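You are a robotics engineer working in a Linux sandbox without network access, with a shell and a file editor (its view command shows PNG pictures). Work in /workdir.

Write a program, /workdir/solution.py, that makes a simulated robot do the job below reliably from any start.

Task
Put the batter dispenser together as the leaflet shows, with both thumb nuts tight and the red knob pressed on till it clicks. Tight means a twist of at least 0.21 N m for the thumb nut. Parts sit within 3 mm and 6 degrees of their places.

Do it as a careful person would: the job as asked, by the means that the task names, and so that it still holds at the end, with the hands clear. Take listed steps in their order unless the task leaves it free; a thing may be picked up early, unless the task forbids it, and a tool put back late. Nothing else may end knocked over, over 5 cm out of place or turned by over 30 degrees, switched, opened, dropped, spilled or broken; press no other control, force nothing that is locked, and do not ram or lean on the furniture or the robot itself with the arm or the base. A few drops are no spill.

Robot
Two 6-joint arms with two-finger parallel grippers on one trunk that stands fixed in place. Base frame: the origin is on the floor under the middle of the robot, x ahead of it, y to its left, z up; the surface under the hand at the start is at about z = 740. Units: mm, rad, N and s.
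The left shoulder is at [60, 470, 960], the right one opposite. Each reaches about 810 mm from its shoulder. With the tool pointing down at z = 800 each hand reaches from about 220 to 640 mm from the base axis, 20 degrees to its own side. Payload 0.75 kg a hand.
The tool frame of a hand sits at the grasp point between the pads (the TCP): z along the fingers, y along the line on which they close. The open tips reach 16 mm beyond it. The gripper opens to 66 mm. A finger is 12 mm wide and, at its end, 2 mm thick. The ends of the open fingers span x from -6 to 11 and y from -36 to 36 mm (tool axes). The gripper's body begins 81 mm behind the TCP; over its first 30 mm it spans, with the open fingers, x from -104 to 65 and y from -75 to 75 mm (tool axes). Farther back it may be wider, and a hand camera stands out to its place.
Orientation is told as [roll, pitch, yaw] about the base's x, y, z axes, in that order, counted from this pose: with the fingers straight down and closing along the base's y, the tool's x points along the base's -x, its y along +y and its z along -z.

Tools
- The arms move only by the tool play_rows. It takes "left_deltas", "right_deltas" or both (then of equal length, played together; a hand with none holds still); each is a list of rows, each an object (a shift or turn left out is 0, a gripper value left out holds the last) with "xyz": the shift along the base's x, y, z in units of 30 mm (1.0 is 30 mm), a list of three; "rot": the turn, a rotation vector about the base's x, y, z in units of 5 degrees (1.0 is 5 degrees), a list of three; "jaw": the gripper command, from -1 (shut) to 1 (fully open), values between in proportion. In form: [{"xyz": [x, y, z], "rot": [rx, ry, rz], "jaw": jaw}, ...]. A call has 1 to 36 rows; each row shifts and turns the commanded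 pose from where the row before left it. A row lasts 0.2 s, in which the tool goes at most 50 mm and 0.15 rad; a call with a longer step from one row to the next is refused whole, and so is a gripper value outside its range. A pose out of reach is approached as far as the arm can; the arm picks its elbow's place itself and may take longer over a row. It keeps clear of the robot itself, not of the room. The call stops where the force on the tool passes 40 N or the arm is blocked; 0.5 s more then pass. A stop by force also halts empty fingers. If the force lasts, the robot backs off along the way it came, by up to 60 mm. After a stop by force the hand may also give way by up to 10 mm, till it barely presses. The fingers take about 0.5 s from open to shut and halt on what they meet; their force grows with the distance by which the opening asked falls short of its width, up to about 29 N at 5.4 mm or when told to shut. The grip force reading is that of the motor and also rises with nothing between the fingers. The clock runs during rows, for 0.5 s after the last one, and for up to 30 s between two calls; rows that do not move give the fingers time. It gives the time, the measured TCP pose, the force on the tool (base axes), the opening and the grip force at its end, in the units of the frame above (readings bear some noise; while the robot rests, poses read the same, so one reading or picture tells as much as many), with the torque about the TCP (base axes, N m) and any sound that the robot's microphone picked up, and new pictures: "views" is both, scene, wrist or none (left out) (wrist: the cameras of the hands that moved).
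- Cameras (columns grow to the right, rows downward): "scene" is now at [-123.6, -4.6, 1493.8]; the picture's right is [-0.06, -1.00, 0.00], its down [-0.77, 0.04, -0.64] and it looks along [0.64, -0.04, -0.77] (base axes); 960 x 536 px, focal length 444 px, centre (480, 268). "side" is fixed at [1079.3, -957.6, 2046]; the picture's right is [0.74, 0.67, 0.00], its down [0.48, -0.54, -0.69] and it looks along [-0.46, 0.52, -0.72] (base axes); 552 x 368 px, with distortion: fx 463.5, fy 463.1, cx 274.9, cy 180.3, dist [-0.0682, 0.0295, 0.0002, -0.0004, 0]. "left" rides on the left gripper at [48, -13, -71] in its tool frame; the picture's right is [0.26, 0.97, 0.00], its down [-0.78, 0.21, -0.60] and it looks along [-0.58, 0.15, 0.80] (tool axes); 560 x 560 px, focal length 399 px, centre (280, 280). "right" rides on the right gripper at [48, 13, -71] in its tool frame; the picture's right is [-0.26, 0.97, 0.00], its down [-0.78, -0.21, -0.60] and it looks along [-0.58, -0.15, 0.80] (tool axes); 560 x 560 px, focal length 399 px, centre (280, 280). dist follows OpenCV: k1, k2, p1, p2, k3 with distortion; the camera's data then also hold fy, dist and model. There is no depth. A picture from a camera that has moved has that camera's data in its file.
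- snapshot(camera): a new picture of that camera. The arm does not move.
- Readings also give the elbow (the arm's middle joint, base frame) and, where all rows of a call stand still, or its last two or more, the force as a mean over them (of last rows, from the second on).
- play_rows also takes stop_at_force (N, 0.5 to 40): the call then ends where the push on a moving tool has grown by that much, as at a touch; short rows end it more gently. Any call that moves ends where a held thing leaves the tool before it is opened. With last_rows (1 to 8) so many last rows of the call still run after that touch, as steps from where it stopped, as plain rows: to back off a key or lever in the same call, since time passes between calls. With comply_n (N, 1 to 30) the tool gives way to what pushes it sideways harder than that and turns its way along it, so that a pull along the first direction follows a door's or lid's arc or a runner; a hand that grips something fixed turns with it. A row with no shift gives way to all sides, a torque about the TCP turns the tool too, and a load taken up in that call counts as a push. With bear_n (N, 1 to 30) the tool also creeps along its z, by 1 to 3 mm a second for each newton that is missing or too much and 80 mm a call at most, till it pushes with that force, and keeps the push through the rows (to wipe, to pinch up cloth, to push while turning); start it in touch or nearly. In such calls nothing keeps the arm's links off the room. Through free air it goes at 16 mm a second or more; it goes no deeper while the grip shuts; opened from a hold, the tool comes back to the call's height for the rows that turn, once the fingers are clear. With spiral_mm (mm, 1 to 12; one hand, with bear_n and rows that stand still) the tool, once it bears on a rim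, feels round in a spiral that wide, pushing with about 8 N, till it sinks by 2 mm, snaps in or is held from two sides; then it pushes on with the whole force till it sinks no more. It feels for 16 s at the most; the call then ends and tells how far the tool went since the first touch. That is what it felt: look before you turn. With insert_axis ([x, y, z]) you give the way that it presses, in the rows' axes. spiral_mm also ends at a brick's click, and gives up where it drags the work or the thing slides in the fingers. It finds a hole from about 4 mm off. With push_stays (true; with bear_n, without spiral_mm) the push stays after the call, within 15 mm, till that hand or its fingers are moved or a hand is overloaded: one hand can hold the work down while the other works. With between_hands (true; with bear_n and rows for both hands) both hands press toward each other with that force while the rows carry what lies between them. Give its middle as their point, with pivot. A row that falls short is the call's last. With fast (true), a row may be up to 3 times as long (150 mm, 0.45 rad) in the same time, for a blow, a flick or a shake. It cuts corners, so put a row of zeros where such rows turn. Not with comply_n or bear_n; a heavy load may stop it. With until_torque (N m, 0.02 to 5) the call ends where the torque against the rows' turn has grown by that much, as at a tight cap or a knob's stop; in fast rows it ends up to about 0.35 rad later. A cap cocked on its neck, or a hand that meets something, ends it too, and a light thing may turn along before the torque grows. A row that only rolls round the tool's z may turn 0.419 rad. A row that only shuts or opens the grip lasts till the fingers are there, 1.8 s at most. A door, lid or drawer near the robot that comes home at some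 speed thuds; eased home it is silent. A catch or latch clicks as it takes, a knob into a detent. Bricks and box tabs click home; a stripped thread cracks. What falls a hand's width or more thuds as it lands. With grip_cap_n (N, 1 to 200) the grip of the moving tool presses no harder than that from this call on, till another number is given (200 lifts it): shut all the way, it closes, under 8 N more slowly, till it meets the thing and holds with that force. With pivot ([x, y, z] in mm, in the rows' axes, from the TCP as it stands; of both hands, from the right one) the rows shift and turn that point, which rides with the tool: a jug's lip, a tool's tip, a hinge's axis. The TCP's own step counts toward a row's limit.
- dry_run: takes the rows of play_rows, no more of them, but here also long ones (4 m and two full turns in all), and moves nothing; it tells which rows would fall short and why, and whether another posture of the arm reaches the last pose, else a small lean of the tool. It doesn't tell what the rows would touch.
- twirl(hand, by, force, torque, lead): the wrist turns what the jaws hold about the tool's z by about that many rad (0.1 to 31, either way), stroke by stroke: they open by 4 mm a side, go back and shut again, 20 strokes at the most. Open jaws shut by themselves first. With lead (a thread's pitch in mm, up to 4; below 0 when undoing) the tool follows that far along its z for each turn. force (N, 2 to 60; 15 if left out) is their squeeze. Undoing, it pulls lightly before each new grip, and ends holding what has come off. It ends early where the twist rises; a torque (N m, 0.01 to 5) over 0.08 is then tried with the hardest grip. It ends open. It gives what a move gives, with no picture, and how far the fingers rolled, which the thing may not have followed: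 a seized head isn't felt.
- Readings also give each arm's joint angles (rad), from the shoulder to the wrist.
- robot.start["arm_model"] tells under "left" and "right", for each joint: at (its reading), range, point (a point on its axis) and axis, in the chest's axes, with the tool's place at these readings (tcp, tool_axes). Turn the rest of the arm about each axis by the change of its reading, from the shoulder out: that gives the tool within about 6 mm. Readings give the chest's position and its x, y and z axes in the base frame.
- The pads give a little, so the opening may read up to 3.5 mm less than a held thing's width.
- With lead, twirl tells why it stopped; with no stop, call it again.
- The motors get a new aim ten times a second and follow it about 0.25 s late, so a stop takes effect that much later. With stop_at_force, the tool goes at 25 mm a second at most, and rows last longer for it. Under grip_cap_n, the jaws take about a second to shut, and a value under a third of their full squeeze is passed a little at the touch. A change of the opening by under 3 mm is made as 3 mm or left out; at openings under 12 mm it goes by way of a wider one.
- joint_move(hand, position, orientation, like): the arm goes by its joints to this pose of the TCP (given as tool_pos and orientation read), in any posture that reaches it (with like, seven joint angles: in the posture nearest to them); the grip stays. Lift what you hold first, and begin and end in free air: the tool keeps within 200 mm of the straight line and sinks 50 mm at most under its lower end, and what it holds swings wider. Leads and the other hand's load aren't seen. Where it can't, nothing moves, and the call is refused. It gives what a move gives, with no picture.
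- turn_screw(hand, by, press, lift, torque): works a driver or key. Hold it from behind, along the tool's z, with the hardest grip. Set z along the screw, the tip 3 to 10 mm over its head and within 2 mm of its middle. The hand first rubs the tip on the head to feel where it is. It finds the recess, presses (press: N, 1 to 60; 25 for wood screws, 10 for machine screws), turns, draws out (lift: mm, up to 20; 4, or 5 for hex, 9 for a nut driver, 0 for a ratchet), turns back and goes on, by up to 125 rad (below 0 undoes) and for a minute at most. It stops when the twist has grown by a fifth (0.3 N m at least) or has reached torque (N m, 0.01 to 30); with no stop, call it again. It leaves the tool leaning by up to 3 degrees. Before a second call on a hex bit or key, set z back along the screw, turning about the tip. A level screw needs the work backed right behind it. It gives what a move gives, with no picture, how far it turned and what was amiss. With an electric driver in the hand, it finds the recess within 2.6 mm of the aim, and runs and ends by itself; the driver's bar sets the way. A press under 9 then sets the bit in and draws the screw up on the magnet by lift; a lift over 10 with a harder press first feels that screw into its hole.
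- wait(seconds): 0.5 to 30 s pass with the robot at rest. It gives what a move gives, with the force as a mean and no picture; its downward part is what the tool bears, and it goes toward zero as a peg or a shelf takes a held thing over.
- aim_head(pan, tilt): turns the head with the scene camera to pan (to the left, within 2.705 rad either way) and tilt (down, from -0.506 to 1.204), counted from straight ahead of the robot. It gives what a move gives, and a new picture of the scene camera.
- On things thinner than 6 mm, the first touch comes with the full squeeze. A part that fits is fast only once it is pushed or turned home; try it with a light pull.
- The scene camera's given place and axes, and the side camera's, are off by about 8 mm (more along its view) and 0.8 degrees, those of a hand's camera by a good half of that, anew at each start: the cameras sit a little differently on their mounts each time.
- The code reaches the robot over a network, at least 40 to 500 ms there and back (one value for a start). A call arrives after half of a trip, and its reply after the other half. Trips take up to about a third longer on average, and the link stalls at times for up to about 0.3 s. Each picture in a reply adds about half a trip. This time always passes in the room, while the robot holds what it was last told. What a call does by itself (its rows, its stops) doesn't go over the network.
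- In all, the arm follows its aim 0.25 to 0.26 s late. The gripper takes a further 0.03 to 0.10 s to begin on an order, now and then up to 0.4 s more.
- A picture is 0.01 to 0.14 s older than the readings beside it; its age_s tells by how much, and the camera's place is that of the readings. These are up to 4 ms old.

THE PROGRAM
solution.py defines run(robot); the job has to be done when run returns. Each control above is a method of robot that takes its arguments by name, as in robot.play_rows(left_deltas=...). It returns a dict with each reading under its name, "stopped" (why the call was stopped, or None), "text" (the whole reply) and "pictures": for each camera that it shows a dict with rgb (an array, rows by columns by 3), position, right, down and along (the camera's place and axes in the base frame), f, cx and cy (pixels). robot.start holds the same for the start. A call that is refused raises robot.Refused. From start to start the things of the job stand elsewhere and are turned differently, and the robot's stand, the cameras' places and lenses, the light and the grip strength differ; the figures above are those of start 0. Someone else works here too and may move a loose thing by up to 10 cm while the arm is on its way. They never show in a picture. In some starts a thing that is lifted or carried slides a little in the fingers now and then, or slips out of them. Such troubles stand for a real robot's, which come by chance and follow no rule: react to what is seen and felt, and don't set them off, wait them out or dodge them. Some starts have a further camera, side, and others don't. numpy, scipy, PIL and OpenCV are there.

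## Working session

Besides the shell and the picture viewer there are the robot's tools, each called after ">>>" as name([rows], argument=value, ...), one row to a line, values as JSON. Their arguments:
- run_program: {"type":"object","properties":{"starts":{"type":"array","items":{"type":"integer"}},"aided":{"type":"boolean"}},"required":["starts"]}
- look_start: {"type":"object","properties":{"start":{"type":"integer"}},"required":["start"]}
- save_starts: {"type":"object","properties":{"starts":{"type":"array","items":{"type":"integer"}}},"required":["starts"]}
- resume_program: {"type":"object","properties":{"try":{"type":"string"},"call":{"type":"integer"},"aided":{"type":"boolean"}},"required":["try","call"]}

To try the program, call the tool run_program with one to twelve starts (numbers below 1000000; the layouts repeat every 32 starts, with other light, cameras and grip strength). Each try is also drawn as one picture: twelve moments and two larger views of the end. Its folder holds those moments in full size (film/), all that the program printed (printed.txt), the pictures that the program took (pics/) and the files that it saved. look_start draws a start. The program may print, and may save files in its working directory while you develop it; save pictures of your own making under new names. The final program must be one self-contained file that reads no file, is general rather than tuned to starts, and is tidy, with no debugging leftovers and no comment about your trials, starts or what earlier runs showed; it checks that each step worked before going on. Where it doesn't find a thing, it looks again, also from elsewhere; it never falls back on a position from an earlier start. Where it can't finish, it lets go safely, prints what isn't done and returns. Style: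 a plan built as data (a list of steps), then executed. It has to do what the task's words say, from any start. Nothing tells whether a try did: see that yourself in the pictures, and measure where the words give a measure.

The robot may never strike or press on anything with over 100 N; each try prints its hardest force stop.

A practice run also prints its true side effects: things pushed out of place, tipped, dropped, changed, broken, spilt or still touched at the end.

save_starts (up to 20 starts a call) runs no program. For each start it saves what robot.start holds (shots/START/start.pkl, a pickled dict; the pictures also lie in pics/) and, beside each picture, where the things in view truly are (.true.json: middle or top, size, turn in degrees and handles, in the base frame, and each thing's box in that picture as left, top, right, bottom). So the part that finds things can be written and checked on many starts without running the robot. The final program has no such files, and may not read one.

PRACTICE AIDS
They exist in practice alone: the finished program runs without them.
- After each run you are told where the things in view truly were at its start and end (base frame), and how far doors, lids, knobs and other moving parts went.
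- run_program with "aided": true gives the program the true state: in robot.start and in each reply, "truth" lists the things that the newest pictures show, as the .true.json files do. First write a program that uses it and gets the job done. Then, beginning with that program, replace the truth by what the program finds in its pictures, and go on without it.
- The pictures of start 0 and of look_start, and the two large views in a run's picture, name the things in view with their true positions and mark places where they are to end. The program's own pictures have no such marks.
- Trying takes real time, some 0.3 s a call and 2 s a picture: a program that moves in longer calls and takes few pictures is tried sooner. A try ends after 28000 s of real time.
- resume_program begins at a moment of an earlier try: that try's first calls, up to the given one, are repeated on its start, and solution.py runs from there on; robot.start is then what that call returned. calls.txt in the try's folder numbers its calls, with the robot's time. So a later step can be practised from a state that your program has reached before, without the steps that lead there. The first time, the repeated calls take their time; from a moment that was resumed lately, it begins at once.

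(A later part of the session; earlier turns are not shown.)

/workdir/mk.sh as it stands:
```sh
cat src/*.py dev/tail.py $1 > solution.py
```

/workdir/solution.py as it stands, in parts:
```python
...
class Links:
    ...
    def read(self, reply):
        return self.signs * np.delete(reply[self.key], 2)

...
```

```bash
cd /workdir && cat src/32_fit.py src/35_calib.py
```

```text
# ---------------------------------------------------------------- fitting shapes to pictures

VIEW_SPREAD = np.array([1.2, 1.2, 1.2, 0.25, 0.25, 0.25])


class Guess:
    """A shape's pose, in the room or in the hand of `arm`, to be bettered from pictures.

    It is held toward its first value by `spread`: mm along, and degrees about,
    the room's or the hand's axes, turning about the shape's point `pivot`.
    """

    def __init__(self, shape, pose, spread, pivot=None, arm=None):
        self.shape, self.pose, self.first, self.arm = shape, pose, pose, arm
        self.spread = self.doubt = np.array(spread, float)
        self.pivot = frame(shape.middle if pivot is None else pivot)
        self.score = self.seen = 0

    def nudged(self, pose, x):
        """The pose after the nudge(s) x."""
        centred = pose @ self.pivot
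        turned = Rotation.from_rotvec(np.radians(x[..., 3:])).as_matrix() @ centred[:3, :3]
        return frame(centred[:3, 3] + x[..., :3], turned) @ inverse(self.pivot)

    @property
    def moved(self):
        return gap(self.pose @ self.pivot, self.first @ self.pivot)

    @property
    def merit(self):
        """The outline that the pictures bear out, less that which they belie."""
        return (self.score - 0.35) * self.seen


class Sight:
    """The part of a guess's outline that one view would show, in about `count` points at most.

    `others` are the (shape, pose) of things in the room that may stand in the way.
    """

    def __init__(self, view, guess, count, others=()):
        self.view, self.anchor = view, view.anchor(guess.arm)
        world = self.anchor @ guess.pose
        points, ways = guess.shape.outline(carry(inverse(world), view.eye), guess.shape.length / count)
        seen = view.sees(carry(world, points), others)
        self.points, self.ways = points[seen], ways[seen]

    def pixels(self, poses):
        """Where the outline falls in the picture, and its normals there."""
        world = self.anchor @ poses
        at = self.view.project(carry(world, self.points))
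        along = unit(self.view.project(carry(world, self.points + 0.1 * self.ways)) - at)
        return at, along[..., ::-1] * [-1, 1]

    def matches(self, poses, slack):
        """For each pose, how many outline points have a like edge within `slack` pixels."""
        return np.exp(-0.5 * (self.view.edge_distance(*self.pixels(poses)) / slack) ** 2).sum(-1)


def passes(points, eyes, centres, radii):
    """Which of the lines from the points to their eyes pass through any of the balls."""
    way, to = (eyes - points)[:, None], centres - points[:, None]
    share = np.clip((to * way).sum(2) / (way * way).sum(2), 0, 1)
    return (norm(to - share[..., None] * way, axis=2) < radii).any(1)


def hidden(points, eye, shapes, balls):
    """Which points are hidden from the eye(s) by the placed shapes or by the balls."""
    eyes = np.broadcast_to(eye, points.shape)
    hit = passes(points, eyes, *balls)
    for shape, pose in shapes:
        near = passes(points, eyes, carry(pose, shape.middle), shape.radius) & ~hit
        if near.any():
            hit[near] = shape.hides(carry(inverse(pose), points[near]), carry(inverse(pose), eyes[near]))
    return hit


def others_than(guess, guesses, view, others):
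    return list(others) + [(g.shape, view.anchor(g.arm) @ g.pose) for g in guesses if g is not guess]


def polish(guesses, views, others=(), focus=None, reaches=(6, 4, 3, 2, 2)):
    """Draws the guesses' outlines onto the nearby edges, to a fraction of a pixel.

    With `focus`, the edges near these points count most, and every view but the
    first may shift a little, so that the guesses come out right against each other.
    """
    loose = [] if focus is None else views[1:]
    spread = np.concatenate([guess.spread for guess in guesses] + [VIEW_SPREAD] * len(loose))
    for reach in reaches:
        rows, offsets, strengths, weights = [], [], [], []
        for (i, guess), view in product(enumerate(guesses), views):
            sight = Sight(view, guess, 400 if focus is None else 1000, others_than(guess, guesses, view, others))
            if len(sight.points) == 0:
                continue
            at, normals = sight.pixels(guess.pose)
            world = sight.anchor @ guess.pose
            there, axes = carry(world, sight.points), sight.anchor[:3, :3]
            slope, J = view.slope(there, normals), np.zeros((len(at), len(spread)))
            lever = np.radians(there - (world @ guess.pivot)[:3, 3])
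            J[:, 6 * i:6 * i + 6] = np.c_[slope @ axes, np.cross(lever, slope) @ axes]
            if view in loose:
                k = 6 * (len(guesses) + loose.index(view))
                J[:, k:k + 6] = -np.c_[slope, np.cross(np.radians(there - view.eye), slope)]
            offset, strength = view.edges_across(at, normals, reach)
            apart = 0 * at[:, 0] if focus is None else norm(there[:, None] - focus, axis=2).min(1)
            rows.append(J)
            offsets.append(offset)
            strengths.append(strength)
            weights.append(0.15 / (1 + (apart / 50) ** 2))
        if not rows:
            return
        J, offset, strength, x = np.vstack(rows), np.vstack(offsets), np.vstack(strengths), 0 * spread
        strayed = np.concatenate([guess.moved for guess in guesses] + [view.shift for view in loose])
        for scale in np.geomspace(0.5 * reach, max(0.2 * reach, 0.6), 6):
            share = strength * np.exp(-0.5 * ((offset - (J @ x)[:, None]) / scale) ** 2)
            total = share.sum(1) + 1e-9
            weight = np.concatenate(weights) * total / (total + 0.25) * np.minimum(1, 1.5 * share.max(1))
            weight /= max(scale, 1) ** 2
            H = J.T @ (weight[:, None] * J) + np.diag(spread ** -2)
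            x = np.linalg.solve(H, J.T @ (weight * (share * offset).sum(1) / total) - strayed / spread ** 2)
        x, doubts = x.reshape(-1, 6), np.sqrt(np.diag(np.linalg.inv(H))).reshape(-1, 6)
        for guess, step, doubt in zip(guesses, x, doubts):
            guess.pose, guess.doubt = guess.nudged(guess.pose, step), doubt
        for view, step in zip(loose, x[len(guesses):]):
            view.move(view.shift + step)


def judge(guess, views, others=()):
    """Scores a guess by the share of its visible outline that the pictures bear out."""
    sights = [Sight(view, guess, 400, others) for view in views]
    guess.seen = sum(len(sight.points) for sight in sights)
    guess.score = sum(sight.matches(guess.pose, 1.5) for sight in sights) / (guess.seen + 10)
    return guess.score


def fit(guess, views, others=()):
    """Finds the pose that fits the pictures best: by a narrowing random search, then polished."""
    rng, best, plain = np.random.default_rng(0), np.zeros((1, 6)), copy(guess)
    for width, slack in [(1, 6), (0.5, 4), (0.3, 3), (0.15, 2), (0.08, 1.5)]:
        sights = [Sight(view, guess, 90, others) for view in views]
        x = np.vstack([best, best[rng.integers(len(best), size=700)] + width * guess.spread * rng.normal(size=(700, 6))])
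        poses = guess.nudged(guess.first, x)
        score = sum(s.matches(poses, slack) for s in sights) / (sum(len(s.points) for s in sights) + 1)
        order = np.argsort(0.004 * ((x / guess.spread) ** 2).sum(1) - score)
        best, guess.pose = x[order[:10]], poses[order[0]]
    for start in (guess, plain):
        polish([start], views, others)
        judge(start, views, others)
    if plain.merit >= guess.merit:
        vars(guess).update(vars(plain))
    return guess


def scan(shape, rests, spots, views, others, slack):
    """How well the shape fits, to within `slack` mm, in each of its `rests` (rows) at each of the spots (columns)."""
    hits, seen = np.zeros((2, len(rests), len(spots)))
    middles = spots + np.mean(carry(rests, shape.middle), 0)
    tiles = np.unique(spots[:, :2] // 110, axis=0, return_inverse=True)[1].ravel()
    clear = np.array([view.sees(middles, others) for view in views])
    sizes = np.array([view.f / norm(middles - view.eye, axis=1) for view in views]) * clear
    clear &= sizes >= np.sort(sizes, 0)[-6:][0]
    if shape.colour:
        tinted = np.array([pick_pixels(view.colours[shape.colour], view.project(middles)) for view in views]) < 9 * sizes
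        clear &= (tinted & clear).sum(0) > 0.6 * clear.sum(0)
    for view, visible, size in zip(views, clear, sizes):
        for tile, (k, rest) in product(np.unique(tiles[visible]), enumerate(rests)):
            here = visible & (tiles == tile)
            pose = frame(spots[here].mean(0)) @ rest
            points, ways = shape.outline(carry(inverse(pose), view.eye), shape.length / 70)
            along = view.project(carry(pose, points + 0.1 * ways)) - view.project(carry(pose, points))
            at = view.project(spots[here][:, None] + carry(rest, points))
            shown, far = view.shows(at), view.edge_distance(at, along[:, ::-1] * [-1, 1]) / size[here][:, None]
            hits[k, here] += (shown * np.exp(-0.5 * (far / slack) ** 2)).sum(1)
            seen[k, here] += shown.sum(1)
    return hits / (seen + 15)


def sweep(shape, pose, shifts, views):
    """Of the shifts of a large shape from `pose`, the one that fits the pictures best, as a pose."""
    points, ways = shape.outline(carry(inverse(pose), [0, 0, 3000]), 14)
    hits, seen = np.zeros((2, len(shifts)))
    for view in views:
        at = view.project(shifts[:, None] + carry(pose, points))
        along = view.project(shifts[:, None] + carry(pose, points + 0.1 * ways)) - at
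        shown = view.shows(at)
        hits += (shown * np.exp(-0.5 * (view.edge_distance(at, along[..., ::-1] * [-1, 1]) / 4) ** 2)).sum(1)
        seen += shown.sum(1)
    return frame(shifts[(hits / (seen + 15)).argmax()]) @ pose


def ribbed(guess, views):
    """Whether the views show edges across a shape's axis over much of its length, as a coil has."""
    axis = carry(guess.pose, np.linspace(0.3, 1.7, 20)[:, None] * guess.shape.middle)
    lines = [view.project(axis) for view in views]
    far = [view.edge_distance(at, 0 * at + at[-1] - at[0]) * norm(view.eye - axis[0]) / view.f for view, at in zip(views, lines)]
    return np.mean(np.less(far, 2)) > 0.22


def best_views(views, guess, others, count):
    """The few views that show the most of a guess, and the largest."""
    sizes = [len(Sight(view, guess, 60, others).points) / norm(view.eye - guess.pose[:3, 3]) ** 1.5 for view in views]
    return [views[i] for i in np.argsort(sizes)[::-1][:count] if sizes[i] > 0]
# ---------------------------------------------------------------- calibration

def shared_spots(a, b):
    """Rays, each in its camera's axes, to up to 60 spots that two views share."""
    (u, marks_a), (v, marks_b) = a.features(), b.features()
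    if min(len(u), len(v)) < 12:
        return np.zeros((0, 6))
    distance = np.sqrt(np.maximum(2 - 2 * marks_a @ marks_b.T, 0))
    best, second = np.partition(distance, 1)[:, :2].T
    match = distance.argmin(1)
    keep = (best < 0.8 * second) & (distance.argmin(0)[match] == np.arange(len(u)))
    u, v, base = u[keep], v[match[keep]], a.eye - b.eye
    keep = abs(np.cross(a.rays(u), b.rays(v)) @ base) < 0.2 * norm(base) + 15
    u, v = u[keep], v[keep]
    if len(u) < 12 or norm(base) < 30:
        return np.zeros((0, 6))
    good = cv2.findEssentialMat((u - a.centre) / a.f, (v - b.centre) / b.f, np.eye(3), cv2.RANSAC, 0.999, 1 / a.f)[1]
    if good is None or good.sum() < max(12, 0.35 * len(u)):
        return np.zeros((0, 6))
    rays = np.c_[a.rays(u) @ a.camera[:3, :3], b.rays(v) @ b.camera[:3, :3]][good[:, 0] > 0]
    return rays[np.random.default_rng(0).permutation(len(rays))[:60]]


def calibrate(views, arms):
    """Finds the arms' errors (see Arm.error) under which the two rays to each spot meet.

    Gives how uncertain each error remains, as a share of its spread beforehand.
    """
    found = [(i, j, shared_spots(views[i], views[j])) for i in range(len(views)) for j in range(i)]
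    one, two = np.repeat([pair[:2] for pair in found], [len(pair[2]) for pair in found], 0).T
    rays = np.vstack([pair[2] for pair in found])
    spread = np.tile(Arm.ERROR_SPREAD, len(arms))

    def misses(x):
        for arm, error in zip(arms, x.reshape(len(arms), -1)):
            arm.error = error.copy()
        poses = np.array([view.arm.camera(view.joints[view.arm], view.mount) for view in views])
        a = (poses[one, :3, :3] @ rays[:, :3, None])[..., 0]
        b = (poses[two, :3, :3] @ rays[:, 3:, None])[..., 0]
        base = poses[one, :3, 3] - poses[two, :3, 3]
        across_a, across_b = np.cross(base, a), np.cross(base, b)
        return views[0].f * (across_a * b).sum(1) / np.hypot(norm(across_a, axis=1), norm(across_b, axis=1))

    x = np.concatenate([arm.error for arm in arms])
    for scale in (20, 12, 8, 5, 3, 2, 1.5, 1, 0.7, 0.7, 0.7):
        miss = misses(x)
        J = np.stack([(misses(x + 1e-3 * step) - miss) / 1e-3 for step in np.eye(len(x))], 1)
        weight = 0.1 / max(1, scale) ** 2 / (1 + (miss / scale) ** 2)
        H = J.T @ (weight[:, None] * J) + np.diag(spread ** -2)
        x = x - np.linalg.solve(H, J.T @ (weight * miss) + x / spread ** 2)
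    calibrate.debug = np.median(abs(misses(x))), len(rays)
    misses(x)
    for view in views:
        view.locate()
    return np.sqrt(np.diag(np.linalg.inv(H))) / spread
```

```bash
cd /workdir && cat tmp/s1.txt tmp/s2.txt
```

```text
3 | 70s | post:r11
4 | 75s | post:linf | RELAY post 5 t0 | stroke5
14 | 96s | RELAY spring 4 t0 | RELAY ring 9 t0 | post:linf | RELAY post 3 t0 | rod:r6 | ring:l5 | bar:l8
17 | 77s | post:linf | RELAY post 3 t0 | stroke6
21 | 73s | post:l6
0 | 92s | spring:r10 | bar:r14 | RELAY bar 34 t0 | bar:l7
29 | 129s | RELAY knob 8 t0 | bar:l20 | RELAY bar 32 t0 | bar:l7 | nut:l6
```

```bash
cd /workdir && sh mk.sh && python3 -c "import ast;ast.parse(open('solution.py').read())"
```

```text
(no output)
```

>>> run_program(starts=[78,68,89,37,38,40,41,42,45,47], aided=true)

```text
start 78: the program ran to its end; ended at 3231 s after 1177 calls; force stops 0; side effects: none; picture: runs/034_start78/film.png
truly, at the start (base frame, mm): dispenser base middle [512.0, 87.0, 759.0], turned -138.0 degrees; drip catcher middle [395.0, 301.0, 761.0], turned -101.0 degrees; square post middle [580.0, -95.0, 829.0], turned -90.0 degrees; square post middle [580.0, -170.0, 829.0], turned -90.0 degrees; batter funnel middle [555.0, 331.0, 800.0], turned -99.0 degrees; valve rod middle [485.0, -170.0, 815.0], turned -90.0 degrees; coil spring middle [524.0, -214.0, 763.0], turned 78.0 degrees; bridge bar middle [332.0, 68.0, 750.0], turned -90.0 degrees; thumb nut middle [331.0, 296.0, 756.0], turned -99.0 degrees; thumb nut middle [422.0, 228.0, 756.0], turned -25.0 degrees; lift knob middle [302.0, -121.0, 751.0], turned -11.0 degrees; upper globe half middle [560.0, 505.0, 785.0], turned -90.0 degrees; batter dispenser leaflet middle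 [741.0, 84.0, 873.0], turned -90.0 degrees
truly, at the end (base frame, mm): dispenser base middle [516.0, 87.0, 759.0], turned -142.0 degrees; drip catcher middle [518.0, 87.0, 767.0], turned -65.0 degrees; square post middle [578.0, 135.0, 835.0], turned 39.0 degrees; square post middle [455.0, 39.0, 835.0], turned -142.0 degrees; batter funnel middle [517.0, 87.0, 846.0], turned -142.0 degrees; valve rod middle [517.0, 87.0, 863.0], turned -150.0 degrees; coil spring middle [518.0, 86.0, 883.0], turned 16.0 degrees; bridge bar middle [516.0, 87.0, 903.0], turned -142.0 degrees; thumb nut middle [331.0, 296.0, 756.0], turned -99.0 degrees; thumb nut middle [578.0, 135.0, 915.0], turned -169.0 degrees; lift knob middle [302.0, -121.0, 751.0], turned -11.0 degrees; upper globe half middle [560.0, 505.0, 785.0], turned -90.0 degrees
Trying to stand the valve rod in the funnel: the base is not where it was.
Trying to put the red ring on the rod: the rod is not where it was.
Trying to lay the bar over the rod and the studs: the base is not where it was.
Trying to lay the bar over the rod and the studs: the bar has shifted.
Trying to lay the bar over the rod and the studs: the base is not where it was.
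Trying to set the first thumb nut on: the base is not where it was.
Trying to tighten the first thumb nut: the nut is not to be seen on its stud.
Trying to tighten the first thumb nut: the base is not where it was.
Trying to tighten the first thumb nut: the base is not where it was.
Trying to tighten the first thumb nut: the fingers missed the nut.
Trying to tighten the first thumb nut: the fingers missed the nut.
Trying to tighten the first thumb nut: the fingers missed the nut.
Not done: tighten the first thumb nut; set the second thumb nut on; tighten the second thumb nut; set the red knob on the rod; press the knob till it clicks.
calls 1177 cpu 337 MB 446 heard []

start 68: the program ran to its end; ended at 2511 s after 949 calls; force stops 0; side effects: none; picture: runs/034_start68/film.png
truly, at the start (base frame, mm): dispenser base middle [513.0, 50.0, 759.0], turned 9.0 degrees; drip catcher middle [321.0, 256.0, 760.0], turned 152.0 degrees; square post middle [580.0, -95.0, 829.0], turned -90.0 degrees; square post middle [580.0, -170.0, 829.0], turned -90.0 degrees; batter funnel middle [555.0, 285.0, 800.0], turned -90.0 degrees; valve rod middle [485.0, -170.0, 815.0], turned -90.0 degrees; coil spring middle [426.0, -242.0, 755.0], turned -155.0 degrees; portion ring middle [528.0, -225.0, 754.0], turned -28.0 degrees; bridge bar middle [376.0, 73.0, 754.0], turned -89.0 degrees; thumb nut middle [375.0, 396.0, 748.0], turned -61.0 degrees; thumb nut middle [457.0, 258.0, 756.0], turned 169.0 degrees; lift knob middle [493.0, -115.0, 759.0], turned -17.0 degrees; number ball middle [365.0, 465.0, 762.0], turned -90.0 degrees
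truly, at the end (base frame, mm): dispenser base middle [513.0, 50.0, 759.0], turned 9.0 degrees; drip catcher middle [514.0, 49.0, 767.0], turned -65.0 degrees; square post middle [590.0, 63.0, 835.0], turned 8.0 degrees; square post middle [436.0, 38.0, 835.0], turned -83.0 degrees; batter funnel middle [513.0, 51.0, 846.0], turned -171.0 degrees; valve rod middle [513.0, 52.0, 863.0], turned -144.0 degrees; coil spring middle [512.0, 52.0, 883.0], turned -43.0 degrees; portion ring middle [512.0, 51.0, 877.0], turned 98.0 degrees; bridge bar middle [513.0, 51.0, 903.0], turned 9.0 degrees; thumb nut middle [436.0, 39.0, 915.0], turned 105.0 degrees; thumb nut middle [589.0, 63.0, 915.0], turned 65.0 degrees; lift knob middle [513.0, 52.0, 930.0], turned -66.0 degrees; number ball middle [365.0, 465.0, 762.0], turned -90.0 degrees; number ball middle [365.0, 520.0, 762.0], turned -90.0 degrees; number ball middle [420.0, 492.0, 762.0], turned -90.0 degrees; number ball middle [365.0, 575.0, 762.0], turned -90.0 degrees
Trying to stand the valve rod in the funnel: the rod has shifted.
The dispenser is put together.
calls 949 cpu 238 MB 421 heard ['snap']

start 89: the program ran to its end; ended at 2333 s after 867 calls; force stops 0; side effects: none; picture: runs/034_start89/film.png
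truly, at the start (base frame, mm): dispenser base middle [440.0, 25.0, 759.0], turned -90.0 degrees; drip catcher middle [341.0, 212.0, 761.0], turned 97.0 degrees; square post middle [530.0, -145.0, 829.0], turned -90.0 degrees; square post middle [530.0, -220.0, 829.0], turned -90.0 degrees; batter funnel middle [505.0, 235.0, 800.0], turned -90.0 degrees; valve rod middle [435.0, -220.0, 815.0], turned -90.0 degrees; coil spring middle [254.0, -167.0, 747.0], turned -89.0 degrees; portion ring middle [537.0, -2.0, 749.0], turned 31.0 degrees; bridge bar middle [335.0, 18.0, 752.0], turned -93.0 degrees; thumb nut middle [314.0, 359.0, 748.0], turned -12.0 degrees; thumb nut middle [261.0, -20.0, 748.0], turned 167.0 degrees; lift knob middle [361.0, -130.0, 759.0], turned 64.0 degrees; number ball middle [315.0, 415.0, 762.0], turned -90.0 degrees; number ball middle [370.0, 443.0, 762.0], turned -90.0 degrees; batter dispenser leaflet middle [691.0, 25.0, 873.0], turned -90.0 degrees; upper globe half middle [510.0, 455.0, 785.0], turned -90.0 degrees
truly, at the end (base frame, mm): dispenser base middle [440.0, 25.0, 759.0], turned -90.0 degrees; drip catcher middle [441.0, 24.0, 767.0], turned 52.0 degrees; square post middle [440.0, 103.0, 835.0], turned -2.0 degrees; square post middle [440.0, -53.0, 835.0], turned -2.0 degrees; batter funnel middle [440.0, 24.0, 846.0], turned -90.0 degrees; valve rod middle [440.0, 24.0, 863.0], turned -30.0 degrees; coil spring middle [441.0, 24.0, 883.0], turned -154.0 degrees; portion ring middle [441.0, 25.0, 877.0], turned 27.0 degrees; bridge bar middle [440.0, 24.0, 903.0], turned -90.0 degrees; thumb nut middle [440.0, 103.0, 915.0], turned -72.0 degrees; thumb nut middle [440.0, -53.0, 915.0], turned -7.0 degrees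; lift knob middle [440.0, 24.0, 930.0], turned 3.0 degrees; number ball middle [315.0, 415.0, 762.0], turned -90.0 degrees; number ball middle [315.0, 470.0, 762.0], turned -90.0 degrees; number ball middle [370.0, 443.0, 762.0], turned -90.0 degrees; number ball middle [315.0, 525.0, 762.0], turned -90.0 degrees
The dispenser is put together.
calls 867 cpu 247 MB 460 heard ['snap']

start 37: the program ran to its end; ended at 2723 s after 907 calls; force stops 0; side effects: none; picture: runs/034_start37/film.png
truly, at the start (base frame, mm): dispenser base middle [476.0, -35.0, 759.0], turned -87.0 degrees; drip catcher middle [453.0, 313.0, 757.0], turned -108.0 degrees; square post middle [580.0, -195.0, 829.0], turned -90.0 degrees; square post middle [580.0, -270.0, 829.0], turned -90.0 degrees; batter funnel middle [555.0, 185.0, 800.0], turned -90.0 degrees; valve rod middle [485.0, -270.0, 815.0], turned -90.0 degrees; coil spring middle [442.0, -260.0, 763.0], turned 146.0 degrees; portion ring middle [329.0, -327.0, 753.0], turned -9.0 degrees; bridge bar middle [362.0, -17.0, 754.0], turned -90.0 degrees; thumb nut middle [306.0, -3.0, 748.0], turned 13.0 degrees; thumb nut middle [427.0, 106.0, 756.0], turned -107.0 degrees; lift knob middle [317.0, -169.0, 757.0], turned 154.0 degrees; number ball middle [365.0, 365.0, 762.0], turned -90.0 degrees; batter dispenser leaflet middle [741.0, -16.0, 873.0], turned -90.0 degrees; number ball middle [420.0, 392.0, 762.0], turned -90.0 degrees
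truly, at the end (base frame, mm): dispenser base middle [491.0, -31.0, 759.0], turned -97.0 degrees; drip catcher middle [491.0, -29.0, 767.0], turned -84.0 degrees; square post middle [501.0, 46.0, 835.0], turned -6.0 degrees; square post middle [482.0, -108.0, 835.0], turned -97.0 degrees; batter funnel middle [491.0, -30.0, 846.0], turned -96.0 degrees; valve rod middle [491.0, -31.0, 863.0], turned -51.0 degrees; portion ring middle [491.0, -32.0, 877.0], turned 119.0 degrees; bridge bar middle [491.0, -31.0, 903.0], turned -97.0 degrees; thumb nut middle [482.0, -107.0, 915.0], turned -74.0 degrees; thumb nut middle [501.0, 46.0, 915.0], turned 120.0 degrees; lift knob middle [491.0, -31.0, 930.0], turned -28.0 degrees; number ball middle [365.0, 420.0, 762.0], turned -90.0 degrees; number ball middle [365.0, 365.0, 762.0], turned -90.0 degrees; number ball middle [365.0, 475.0, 762.0], turned -90.0 degrees; number ball middle [420.0, 392.0, 762.0], turned -90.0 degrees; number ball middle [420.0, 447.0, 762.0], turned -90.0 degrees
Trying to tighten the first thumb nut: the fingers missed the nut.
The dispenser is put together.
calls 907 cpu 251 MB 524 heard ['snap']

start 38: the program ran to its end; ended at 3232 s after 1136 calls; force stops 0; side effects: none; picture: runs/034_start38/film.png
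truly, at the start (base frame, mm): dispenser base middle [374.0, -72.0, 759.0], turned -87.0 degrees; drip catcher middle [308.0, 255.0, 753.0], turned -170.0 degrees; square post middle [480.0, -245.0, 829.0], turned -90.0 degrees; square post middle [480.0, -320.0, 829.0], turned -90.0 degrees; batter funnel middle [455.0, 135.0, 800.0], turned -90.0 degrees; valve rod middle [385.0, -320.0, 815.0], turned -90.0 degrees; coil spring middle [221.0, -391.0, 755.0], turned 33.0 degrees; portion ring middle [304.0, -275.0, 757.0], turned -162.0 degrees; bridge bar middle [271.0, -65.0, 754.0], turned -84.0 degrees; thumb nut middle [442.0, 266.0, 748.0], turned -111.0 degrees; thumb nut middle [230.0, 114.0, 756.0], turned -53.0 degrees; lift knob middle [342.0, -379.0, 756.0], turned 147.0 degrees; batter dispenser leaflet middle [645.0, -7.0, 873.0], turned -90.0 degrees; number ball middle [265.0, 315.0, 762.0], turned -90.0 degrees; number ball middle [320.0, 343.0, 762.0], turned -90.0 degrees; upper globe half middle [460.0, 355.0, 785.0], turned -90.0 degrees
truly, at the end (base frame, mm): dispenser base middle [374.0, -72.0, 759.0], turned -87.0 degrees; drip catcher middle [373.0, -71.0, 767.0], turned 74.0 degrees; square post middle [369.0, 6.0, 835.0], turned 2.0 degrees; square post middle [378.0, -150.0, 835.0], turned -88.0 degrees; batter funnel middle [374.0, -73.0, 846.0], turned -87.0 degrees; valve rod middle [374.0, -73.0, 863.0], turned -56.0 degrees; coil spring middle [373.0, -73.0, 883.0], turned -8.0 degrees; portion ring middle [372.0, -73.0, 877.0], turned -149.0 degrees; bridge bar middle [374.0, -73.0, 903.0], turned -87.0 degrees; thumb nut middle [369.0, 6.0, 915.0], turned 89.0 degrees; thumb nut middle [379.0, -150.0, 915.0], turned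 -127.0 degrees; lift knob middle [374.0, -73.0, 930.0], turned -78.0 degrees; number ball middle [265.0, 425.0, 762.0], turned -90.0 degrees; number ball middle [265.0, 370.0, 762.0], turned -90.0 degrees; number ball middle [320.0, 398.0, 762.0], turned -90.0 degrees; number ball middle [320.0, 343.0, 762.0], turned -90.0 degrees
Trying to set the red knob on the rod: the rod is not where it was.
Trying to set the red knob on the rod: the rod is not where it was.
Trying to set the red knob on the rod: the rod is not where it was.
The dispenser is put together.
calls 1136 cpu 364 MB 556 heard ['snap']

start 40: the program ran to its end; ended at 2444 s after 883 calls; force stops 0; side effects: none; picture: runs/034_start40/film.png
truly, at the start (base frame, mm): dispenser base middle [432.0, -74.0, 759.0], turned -96.0 degrees; drip catcher middle [266.0, 174.0, 759.0], turned -156.0 degrees; square post middle [530.0, -245.0, 829.0], turned -90.0 degrees; square post middle [530.0, -320.0, 829.0], turned -90.0 degrees; batter funnel middle [505.0, 135.0, 800.0], turned -90.0 degrees; valve rod middle [435.0, -320.0, 815.0], turned -90.0 degrees; coil spring middle [532.0, -63.0, 755.0], turned -129.0 degrees; portion ring middle [254.0, -52.0, 749.0], turned 41.0 degrees; bridge bar middle [310.0, -75.0, 754.0], turned -90.0 degrees; thumb nut middle [336.0, 64.0, 756.0], turned 4.0 degrees; thumb nut middle [345.0, 176.0, 756.0], turned 51.0 degrees; lift knob middle [247.0, -314.0, 751.0], turned 173.0 degrees; number ball middle [315.0, 315.0, 762.0], turned -90.0 degrees; number ball middle [370.0, 343.0, 762.0], turned -90.0 degrees; number ball middle [315.0, 370.0, 762.0], turned -90.0 degrees
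truly, at the end (base frame, mm): dispenser base middle [432.0, -74.0, 759.0], turned -96.0 degrees; drip catcher middle [433.0, -74.0, 767.0], turned -32.0 degrees; square post middle [440.0, 3.0, 835.0], turned -6.0 degrees; square post middle [425.0, -151.0, 835.0], turned -96.0 degrees; batter funnel middle [432.0, -74.0, 846.0], turned -95.0 degrees; valve rod middle [432.0, -74.0, 863.0], turned -61.0 degrees; coil spring middle [432.0, -74.0, 883.0], turned 13.0 degrees; portion ring middle [432.0, -74.0, 877.0], turned -38.0 degrees; bridge bar middle [432.0, -74.0, 903.0], turned -96.0 degrees; thumb nut middle [425.0, -151.0, 915.0], turned 15.0 degrees; thumb nut middle [440.0, 3.0, 915.0], turned -85.0 degrees; lift knob middle [432.0, -74.0, 930.0], turned -89.0 degrees; number ball middle [315.0, 425.0, 762.0], turned -90.0 degrees; number ball middle [315.0, 370.0, 762.0], turned -90.0 degrees; number ball middle [370.0, 398.0, 762.0], turned -90.0 degrees; number ball middle [315.0, 315.0, 762.0], turned -90.0 degrees
The dispenser is put together.
calls 883 cpu 263 MB 614 heard ['snap']

start 41: the program ran to its end; ended at 2482 s after 917 calls; force stops 0; side effects: none; picture: runs/034_start41/film.png
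truly, at the start (base frame, mm): dispenser base middle [499.0, -45.0, 759.0], turned -171.0 degrees; drip catcher middle [316.0, 274.0, 758.0], turned 77.0 degrees; square post middle [580.0, -195.0, 829.0], turned -90.0 degrees; square post middle [580.0, -270.0, 829.0], turned -90.0 degrees; batter funnel middle [555.0, 185.0, 800.0], turned -90.0 degrees; valve rod middle [485.0, -270.0, 815.0], turned -90.0 degrees; coil spring middle [565.0, -324.0, 755.0], turned -81.0 degrees; portion ring middle [402.0, -220.0, 757.0], turned 123.0 degrees; bridge bar middle [351.0, -22.0, 754.0], turned -92.0 degrees; thumb nut middle [390.0, 150.0, 756.0], turned 175.0 degrees; thumb nut middle [284.0, 14.0, 748.0], turned 127.0 degrees; lift knob middle [310.0, -150.0, 755.0], turned 152.0 degrees; number ball middle [365.0, 365.0, 762.0], turned -90.0 degrees; number ball middle [420.0, 392.0, 762.0], turned -90.0 degrees; batter dispenser leaflet middle [741.0, -25.0, 873.0], turned -90.0 degrees
truly, at the end (base frame, mm): dispenser base middle [499.0, -45.0, 759.0], turned -171.0 degrees; drip catcher middle [500.0, -46.0, 767.0], turned -124.0 degrees; square post middle [576.0, -33.0, 835.0], turned -82.0 degrees; square post middle [423.0, -58.0, 835.0], turned -83.0 degrees; batter funnel middle [500.0, -46.0, 846.0], turned -171.0 degrees; valve rod middle [500.0, -46.0, 863.0], turned -52.0 degrees; coil spring middle [500.0, -46.0, 883.0], turned -109.0 degrees; portion ring middle [501.0, -46.0, 877.0], turned 87.0 degrees; bridge bar middle [499.0, -45.0, 903.0], turned -170.0 degrees; thumb nut middle [576.0, -33.0, 915.0], turned 32.0 degrees; thumb nut middle [423.0, -58.0, 915.0], turned 13.0 degrees; lift knob middle [500.0, -46.0, 930.0], turned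 26.0 degrees; hand wheel middle [360.0, 630.0, 765.0], turned -90.0 degrees; upper globe half middle [560.0, 405.0, 785.0], turned -90.0 degrees; draw globe base middle [490.0, 630.0, 752.0], turned -90.0 degrees
Trying to set the first thumb nut on: the nut is no longer where it was.
The dispenser is put together.
calls 917 cpu 230 MB 431 heard ['snap']

start 42: the program ran to its end; ended at 2412 s after 911 calls; force stops 0; side effects: none; picture: runs/034_start42/film.png
truly, at the start (base frame, mm): dispenser base middle [495.0, -89.0, 759.0], turned 170.0 degrees; drip catcher middle [416.0, 255.0, 753.0], turned -8.0 degrees; square post middle [580.0, -245.0, 829.0], turned -90.0 degrees; square post middle [580.0, -320.0, 829.0], turned -90.0 degrees; batter funnel middle [506.0, 141.0, 800.0], turned 171.0 degrees; valve rod middle [485.0, -320.0, 815.0], turned -90.0 degrees; coil spring middle [311.0, -278.0, 755.0], turned -154.0 degrees; portion ring middle [663.0, -344.0, 749.0], turned -26.0 degrees; bridge bar middle [356.0, -73.0, 754.0], turned -94.0 degrees; thumb nut middle [474.0, 34.0, 748.0], turned -130.0 degrees; thumb nut middle [332.0, 66.0, 756.0], turned -146.0 degrees; lift knob middle [436.0, -256.0, 759.0], turned 20.0 degrees; number ball middle [365.0, 315.0, 762.0], turned -90.0 degrees; number ball middle [420.0, 343.0, 762.0], turned -90.0 degrees; number ball middle [365.0, 370.0, 762.0], turned -90.0 degrees; batter dispenser leaflet middle [741.0, -75.0, 873.0], turned -90.0 degrees
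truly, at the end (base frame, mm): dispenser base middle [495.0, -88.0, 759.0], turned 169.0 degrees; drip catcher middle [494.0, -87.0, 767.0], turned 25.0 degrees; square post middle [418.0, -73.0, 835.0], turned -11.0 degrees; square post middle [571.0, -102.0, 835.0], turned -11.0 degrees; batter funnel middle [494.0, -88.0, 846.0], turned 170.0 degrees; valve rod middle [494.0, -88.0, 863.0], turned -84.0 degrees; coil spring middle [493.0, -88.0, 883.0], turned 108.0 degrees; portion ring middle [492.0, -87.0, 877.0], turned 12.0 degrees; bridge bar middle [494.0, -89.0, 903.0], turned 169.0 degrees; thumb nut middle [418.0, -73.0, 915.0], turned -155.0 degrees; thumb nut middle [571.0, -102.0, 915.0], turned 179.0 degrees; lift knob middle [494.0, -88.0, 930.0], turned 20.0 degrees; number ball middle [365.0, 425.0, 762.0], turned -90.0 degrees; number ball middle [365.0, 370.0, 762.0], turned -90.0 degrees; number ball middle [365.0, 315.0, 762.0], turned -90.0 degrees; number ball middle [420.0, 398.0, 762.0], turned -90.0 degrees
The dispenser is put together.
calls 911 cpu 247 MB 520 heard ['snap']

start 45: the program ran to its end; ended at 2293 s after 841 calls; force stops 0; side effects: none; picture: runs/034_start45/film.png
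truly, at the start (base frame, mm): dispenser base middle [488.0, -23.0, 759.0], turned -90.0 degrees; drip catcher middle [414.0, 297.0, 753.0], turned -80.0 degrees; square post middle [580.0, -195.0, 829.0], turned -90.0 degrees; square post middle [580.0, -270.0, 829.0], turned -90.0 degrees; batter funnel middle [555.0, 185.0, 800.0], turned -90.0 degrees; valve rod middle [485.0, -270.0, 815.0], turned -90.0 degrees; coil spring middle [316.0, -291.0, 755.0], turned 160.0 degrees; portion ring middle [528.0, -208.0, 757.0], turned -36.0 degrees; bridge bar middle [364.0, -19.0, 754.0], turned -98.0 degrees; thumb nut middle [305.0, 300.0, 748.0], turned -140.0 degrees; thumb nut middle [371.0, 200.0, 756.0], turned 3.0 degrees; lift knob middle [691.0, -281.0, 751.0], turned 42.0 degrees; number ball middle [420.0, 393.0, 762.0], turned -90.0 degrees; upper globe half middle [560.0, 405.0, 785.0], turned -90.0 degrees; number ball middle [365.0, 475.0, 762.0], turned -90.0 degrees; batter dispenser leaflet middle [741.0, -25.0, 873.0], turned -90.0 degrees
truly, at the end (base frame, mm): dispenser base middle [488.0, -24.0, 759.0], turned -90.0 degrees; drip catcher middle [489.0, -24.0, 767.0], turned 144.0 degrees; square post middle [488.0, 54.0, 835.0], turned 0.0 degrees; square post middle [488.0, -101.0, 835.0], turned -91.0 degrees; batter funnel middle [488.0, -24.0, 846.0], turned -90.0 degrees; valve rod middle [489.0, -24.0, 863.0], turned -42.0 degrees; coil spring middle [489.0, -25.0, 883.0], turned 9.0 degrees; portion ring middle [490.0, -25.0, 877.0], turned -1.0 degrees; bridge bar middle [489.0, -24.0, 903.0], turned -90.0 degrees; thumb nut middle [488.0, 54.0, 915.0], turned 36.0 degrees; thumb nut middle [488.0, -101.0, 915.0], turned -138.0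 degrees; lift knob middle [489.0, -24.0, 930.0], turned 58.0 degrees; number ball middle [365.0, 420.0, 762.0], turned -90.0 degrees; number ball middle [365.0, 365.0, 762.0], turned -90.0 degrees; number ball middle [420.0, 393.0, 762.0], turned -90.0 degrees; number ball middle [420.0, 448.0, 762.0], turned -90.0 degrees
The dispenser is put together.
calls 841 cpu 211 MB 470 heard ['snap']

start 47: the program ran to its end; ended at 2461 s after 847 calls; force stops 0; side effects: none; picture: runs/034_start47/film.png
truly, at the start (base frame, mm): dispenser base middle [461.0, 15.0, 759.0], turned 92.0 degrees; drip catcher middle [374.0, 321.0, 760.0], turned 70.0 degrees; square post middle [530.0, -145.0, 829.0], turned -90.0 degrees; square post middle [530.0, -220.0, 829.0], turned -90.0 degrees; batter funnel middle [505.0, 235.0, 800.0], turned -90.0 degrees; valve rod middle [435.0, -220.0, 815.0], turned -90.0 degrees; coil spring middle [497.0, -158.0, 763.0], turned 7.0 degrees; portion ring middle [294.0, -274.0, 754.0], turned 78.0 degrees; bridge bar middle [296.0, 32.0, 754.0], turned -87.0 degrees; thumb nut middle [413.0, 195.0, 756.0], turned -89.0 degrees; thumb nut middle [367.0, 80.0, 748.0], turned 36.0 degrees; lift knob middle [334.0, -221.0, 759.0], turned 6.0 degrees; number ball middle [315.0, 415.0, 762.0], turned -90.0 degrees; number ball middle [370.0, 442.0, 762.0], turned -90.0 degrees; batter dispenser leaflet middle [691.0, 25.0, 873.0], turned -90.0 degrees; upper globe half middle [510.0, 455.0, 785.0], turned -90.0 degrees
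truly, at the end (base frame, mm): dispenser base middle [461.0, 15.0, 759.0], turned 92.0 degrees; drip catcher middle [461.0, 14.0, 767.0], turned -77.0 degrees; square post middle [459.0, 93.0, 835.0], turned 0.0 degrees; square post middle [463.0, -63.0, 835.0], turned 0.0 degrees; batter funnel middle [461.0, 14.0, 846.0], turned -88.0 degrees; valve rod middle [462.0, 14.0, 863.0], turned -119.0 degrees; portion ring middle [462.0, 13.0, 877.0], turned -144.0 degrees; bridge bar middle [461.0, 14.0, 903.0], turned -88.0 degrees; thumb nut middle [459.0, 93.0, 915.0], turned -176.0 degrees; thumb nut middle [463.0, -63.0, 915.0], turned -6.0 degrees; lift knob middle [462.0, 14.0, 930.0], turned -69.0 degrees; number ball middle [315.0, 415.0, 762.0], turned -90.0 degrees; number ball middle [315.0, 470.0, 762.0], turned -90.0 degrees; number ball middle [370.0, 442.0, 762.0], turned -90.0 degrees; number ball middle [315.0, 525.0, 762.0], turned -90.0 degrees; number ball middle [370.0, 497.0, 762.0], turned -90.0 degrees
The dispenser is put together.
calls 847 cpu 224 MB 457 heard ['snap']
```

```bash
cd /workdir && grep "TROUBLE\|STOPPED\|HEARD\|DONE" runs/034_start78/notes.txt; cat tmp/see.py
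```

```text
[75] DONE find the parts
[125] DONE move the parts that would be shut in
[159] DONE set the cup in the low ring
[274] DONE stand the first post in its socket
[309] DONE stand the second post in its socket
[346] DONE hang the funnel on the studs
[373] TROUBLE the base is not where it was
[382] STOPPED right False None
[411] DONE stand the valve rod in the funnel
[456] DONE put the spring on the rod
[484] TROUBLE the rod is not where it was
[529] DONE put the red ring on the rod
[566] TROUBLE the base is not where it was
[574] STOPPED left False None
[575] STOPPED right False None
[576] STOPPED right False None
[577] STOPPED right False None
[578] STOPPED left False None
[590] TROUBLE the bar has shifted
[680] TROUBLE the base is not where it was
[749] DONE lay the bar over the rod and the studs
[767] TROUBLE the base is not where it was
[818] DONE set the first thumb nut on
[985] TROUBLE the nut is not to be seen on its stud
[1041] TROUBLE the base is not where it was
[1097] TROUBLE the base is not where it was
[1124] TROUBLE the fingers missed the nut
[1148] TROUBLE the fingers missed the nut
[1175] TROUBLE the fingers missed the nut
"""python3 tmp/see.py RUN call[:thing[:radius]] ... : pictures with the believed state drawn in"""
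exec(open('/workdir/dev/o.py').read())
run=sorted(glob.glob(f'/workdir/runs/{sys.argv[1]}*'))[-1]; L=load(run); S,SH=pickle.load(open(run+'/states.pkl','rb'))
b=Bench(Dummy(dec(L[0]))) if 'left' in L[0]['pictures'] else None
if b is None:
    r=dec(L[0]); r['pictures']={**dec(L[1])['pictures'],**dec(L[2])['pictures']}; b=Bench(Dummy(r))
A={a.name:a for a in b.arms}; ims=[]
def shape(k): s=Shape(); vars(s).update(SH[k]); return s
for arg in sys.argv[2:]:
    w=arg.split(':'); lo,_,hi=w[0].partition('-')
    for i in range(int(lo),int(hi or lo)+1):
      for h in A:
        if h not in L[i]['pictures']: continue
        later=[s for s in S if s[0]>=i] or S[-1:]; st=[s for s in later if s[0]==later[0][0]][-1]
        for a,(e,s) in zip(b.arms,st[1]): a.error,a.stand=e,s
        v=View(dec(L[i]),A[h]); v.n=i
        T=[(n,shape(k),p,A.get(a)) for n,k,p,a in st[2]]; W=[(s,v.anchor(a)@p) for n,s,p,a in T]
        at=r=None
        if len(w)>1:
            c=[carry(P,s.middle if len(w)<4 else [0,0,float(w[3])]) for (n,*_),(s,P) in zip(T,W) if n==w[1]]
            c.sort(key=lambda p:norm(v.project(p)-[280,170])); at=c[0] if c else None; r=float(w[2]) if len(w)>2 else 50
        n=400; im=draw(v,[],at=at,r=r,n=n)
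        if at is None: M=np.array([[-560/n,0,559.5],[0,-560/n,559.5]])
        else:
            u=v.project(at); s=r*v.f/norm(v.eye-at); up=v.project(at+[0,0,5])-u; a=np.arctan2(up[0],-up[1]); co,sn=np.cos(a),np.sin(a); k=2*s/n
            M=np.array([[co*k,-sn*k,0],[sn*k,co*k,0]]); M[:,2]=u-M[:,:2]@[n/2,n/2]
        Mi=cv2.invertAffineTransform(M)
        for j,(nm,s,p,a) in enumerate(T):
            for u in Sight(v,Guess(s,p,[1]*6,arm=a),s.length/3.5,W[:j]+W[j+1:]).pixels(p)[0]: cv2.circle(im,tuple(np.round((Mi@[*u,1])*16).clip(-1e6,1e6).astype(int)),9,(0,255,0) if a else (255,0,255),-1,cv2.LINE_AA,4)
        ims.append(im)
sheet(ims,4 if len(ims)>6 or len(ims)==4 else 3 if len(ims)>2 else 2)
```

```bash
cd /workdir && for s in 68 89 37 38 40 41 42 45 47; do echo == $s; grep "TROUBLE\|STOPPED" runs/034_start$s/notes.txt | cut -c1-200; done
```

```text
== 68
[294] TROUBLE the rod has shifted
== 89
== 37
[584] TROUBLE the fingers missed the nut
== 38
[1017] TROUBLE the rod is not where it was
[1026] STOPPED right False None
[1038] TROUBLE the rod is not where it was
[1101] TROUBLE the rod is not where it was
== 40
== 41
[375] TROUBLE the nut is no longer where it was
== 42
== 45
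== 47
```

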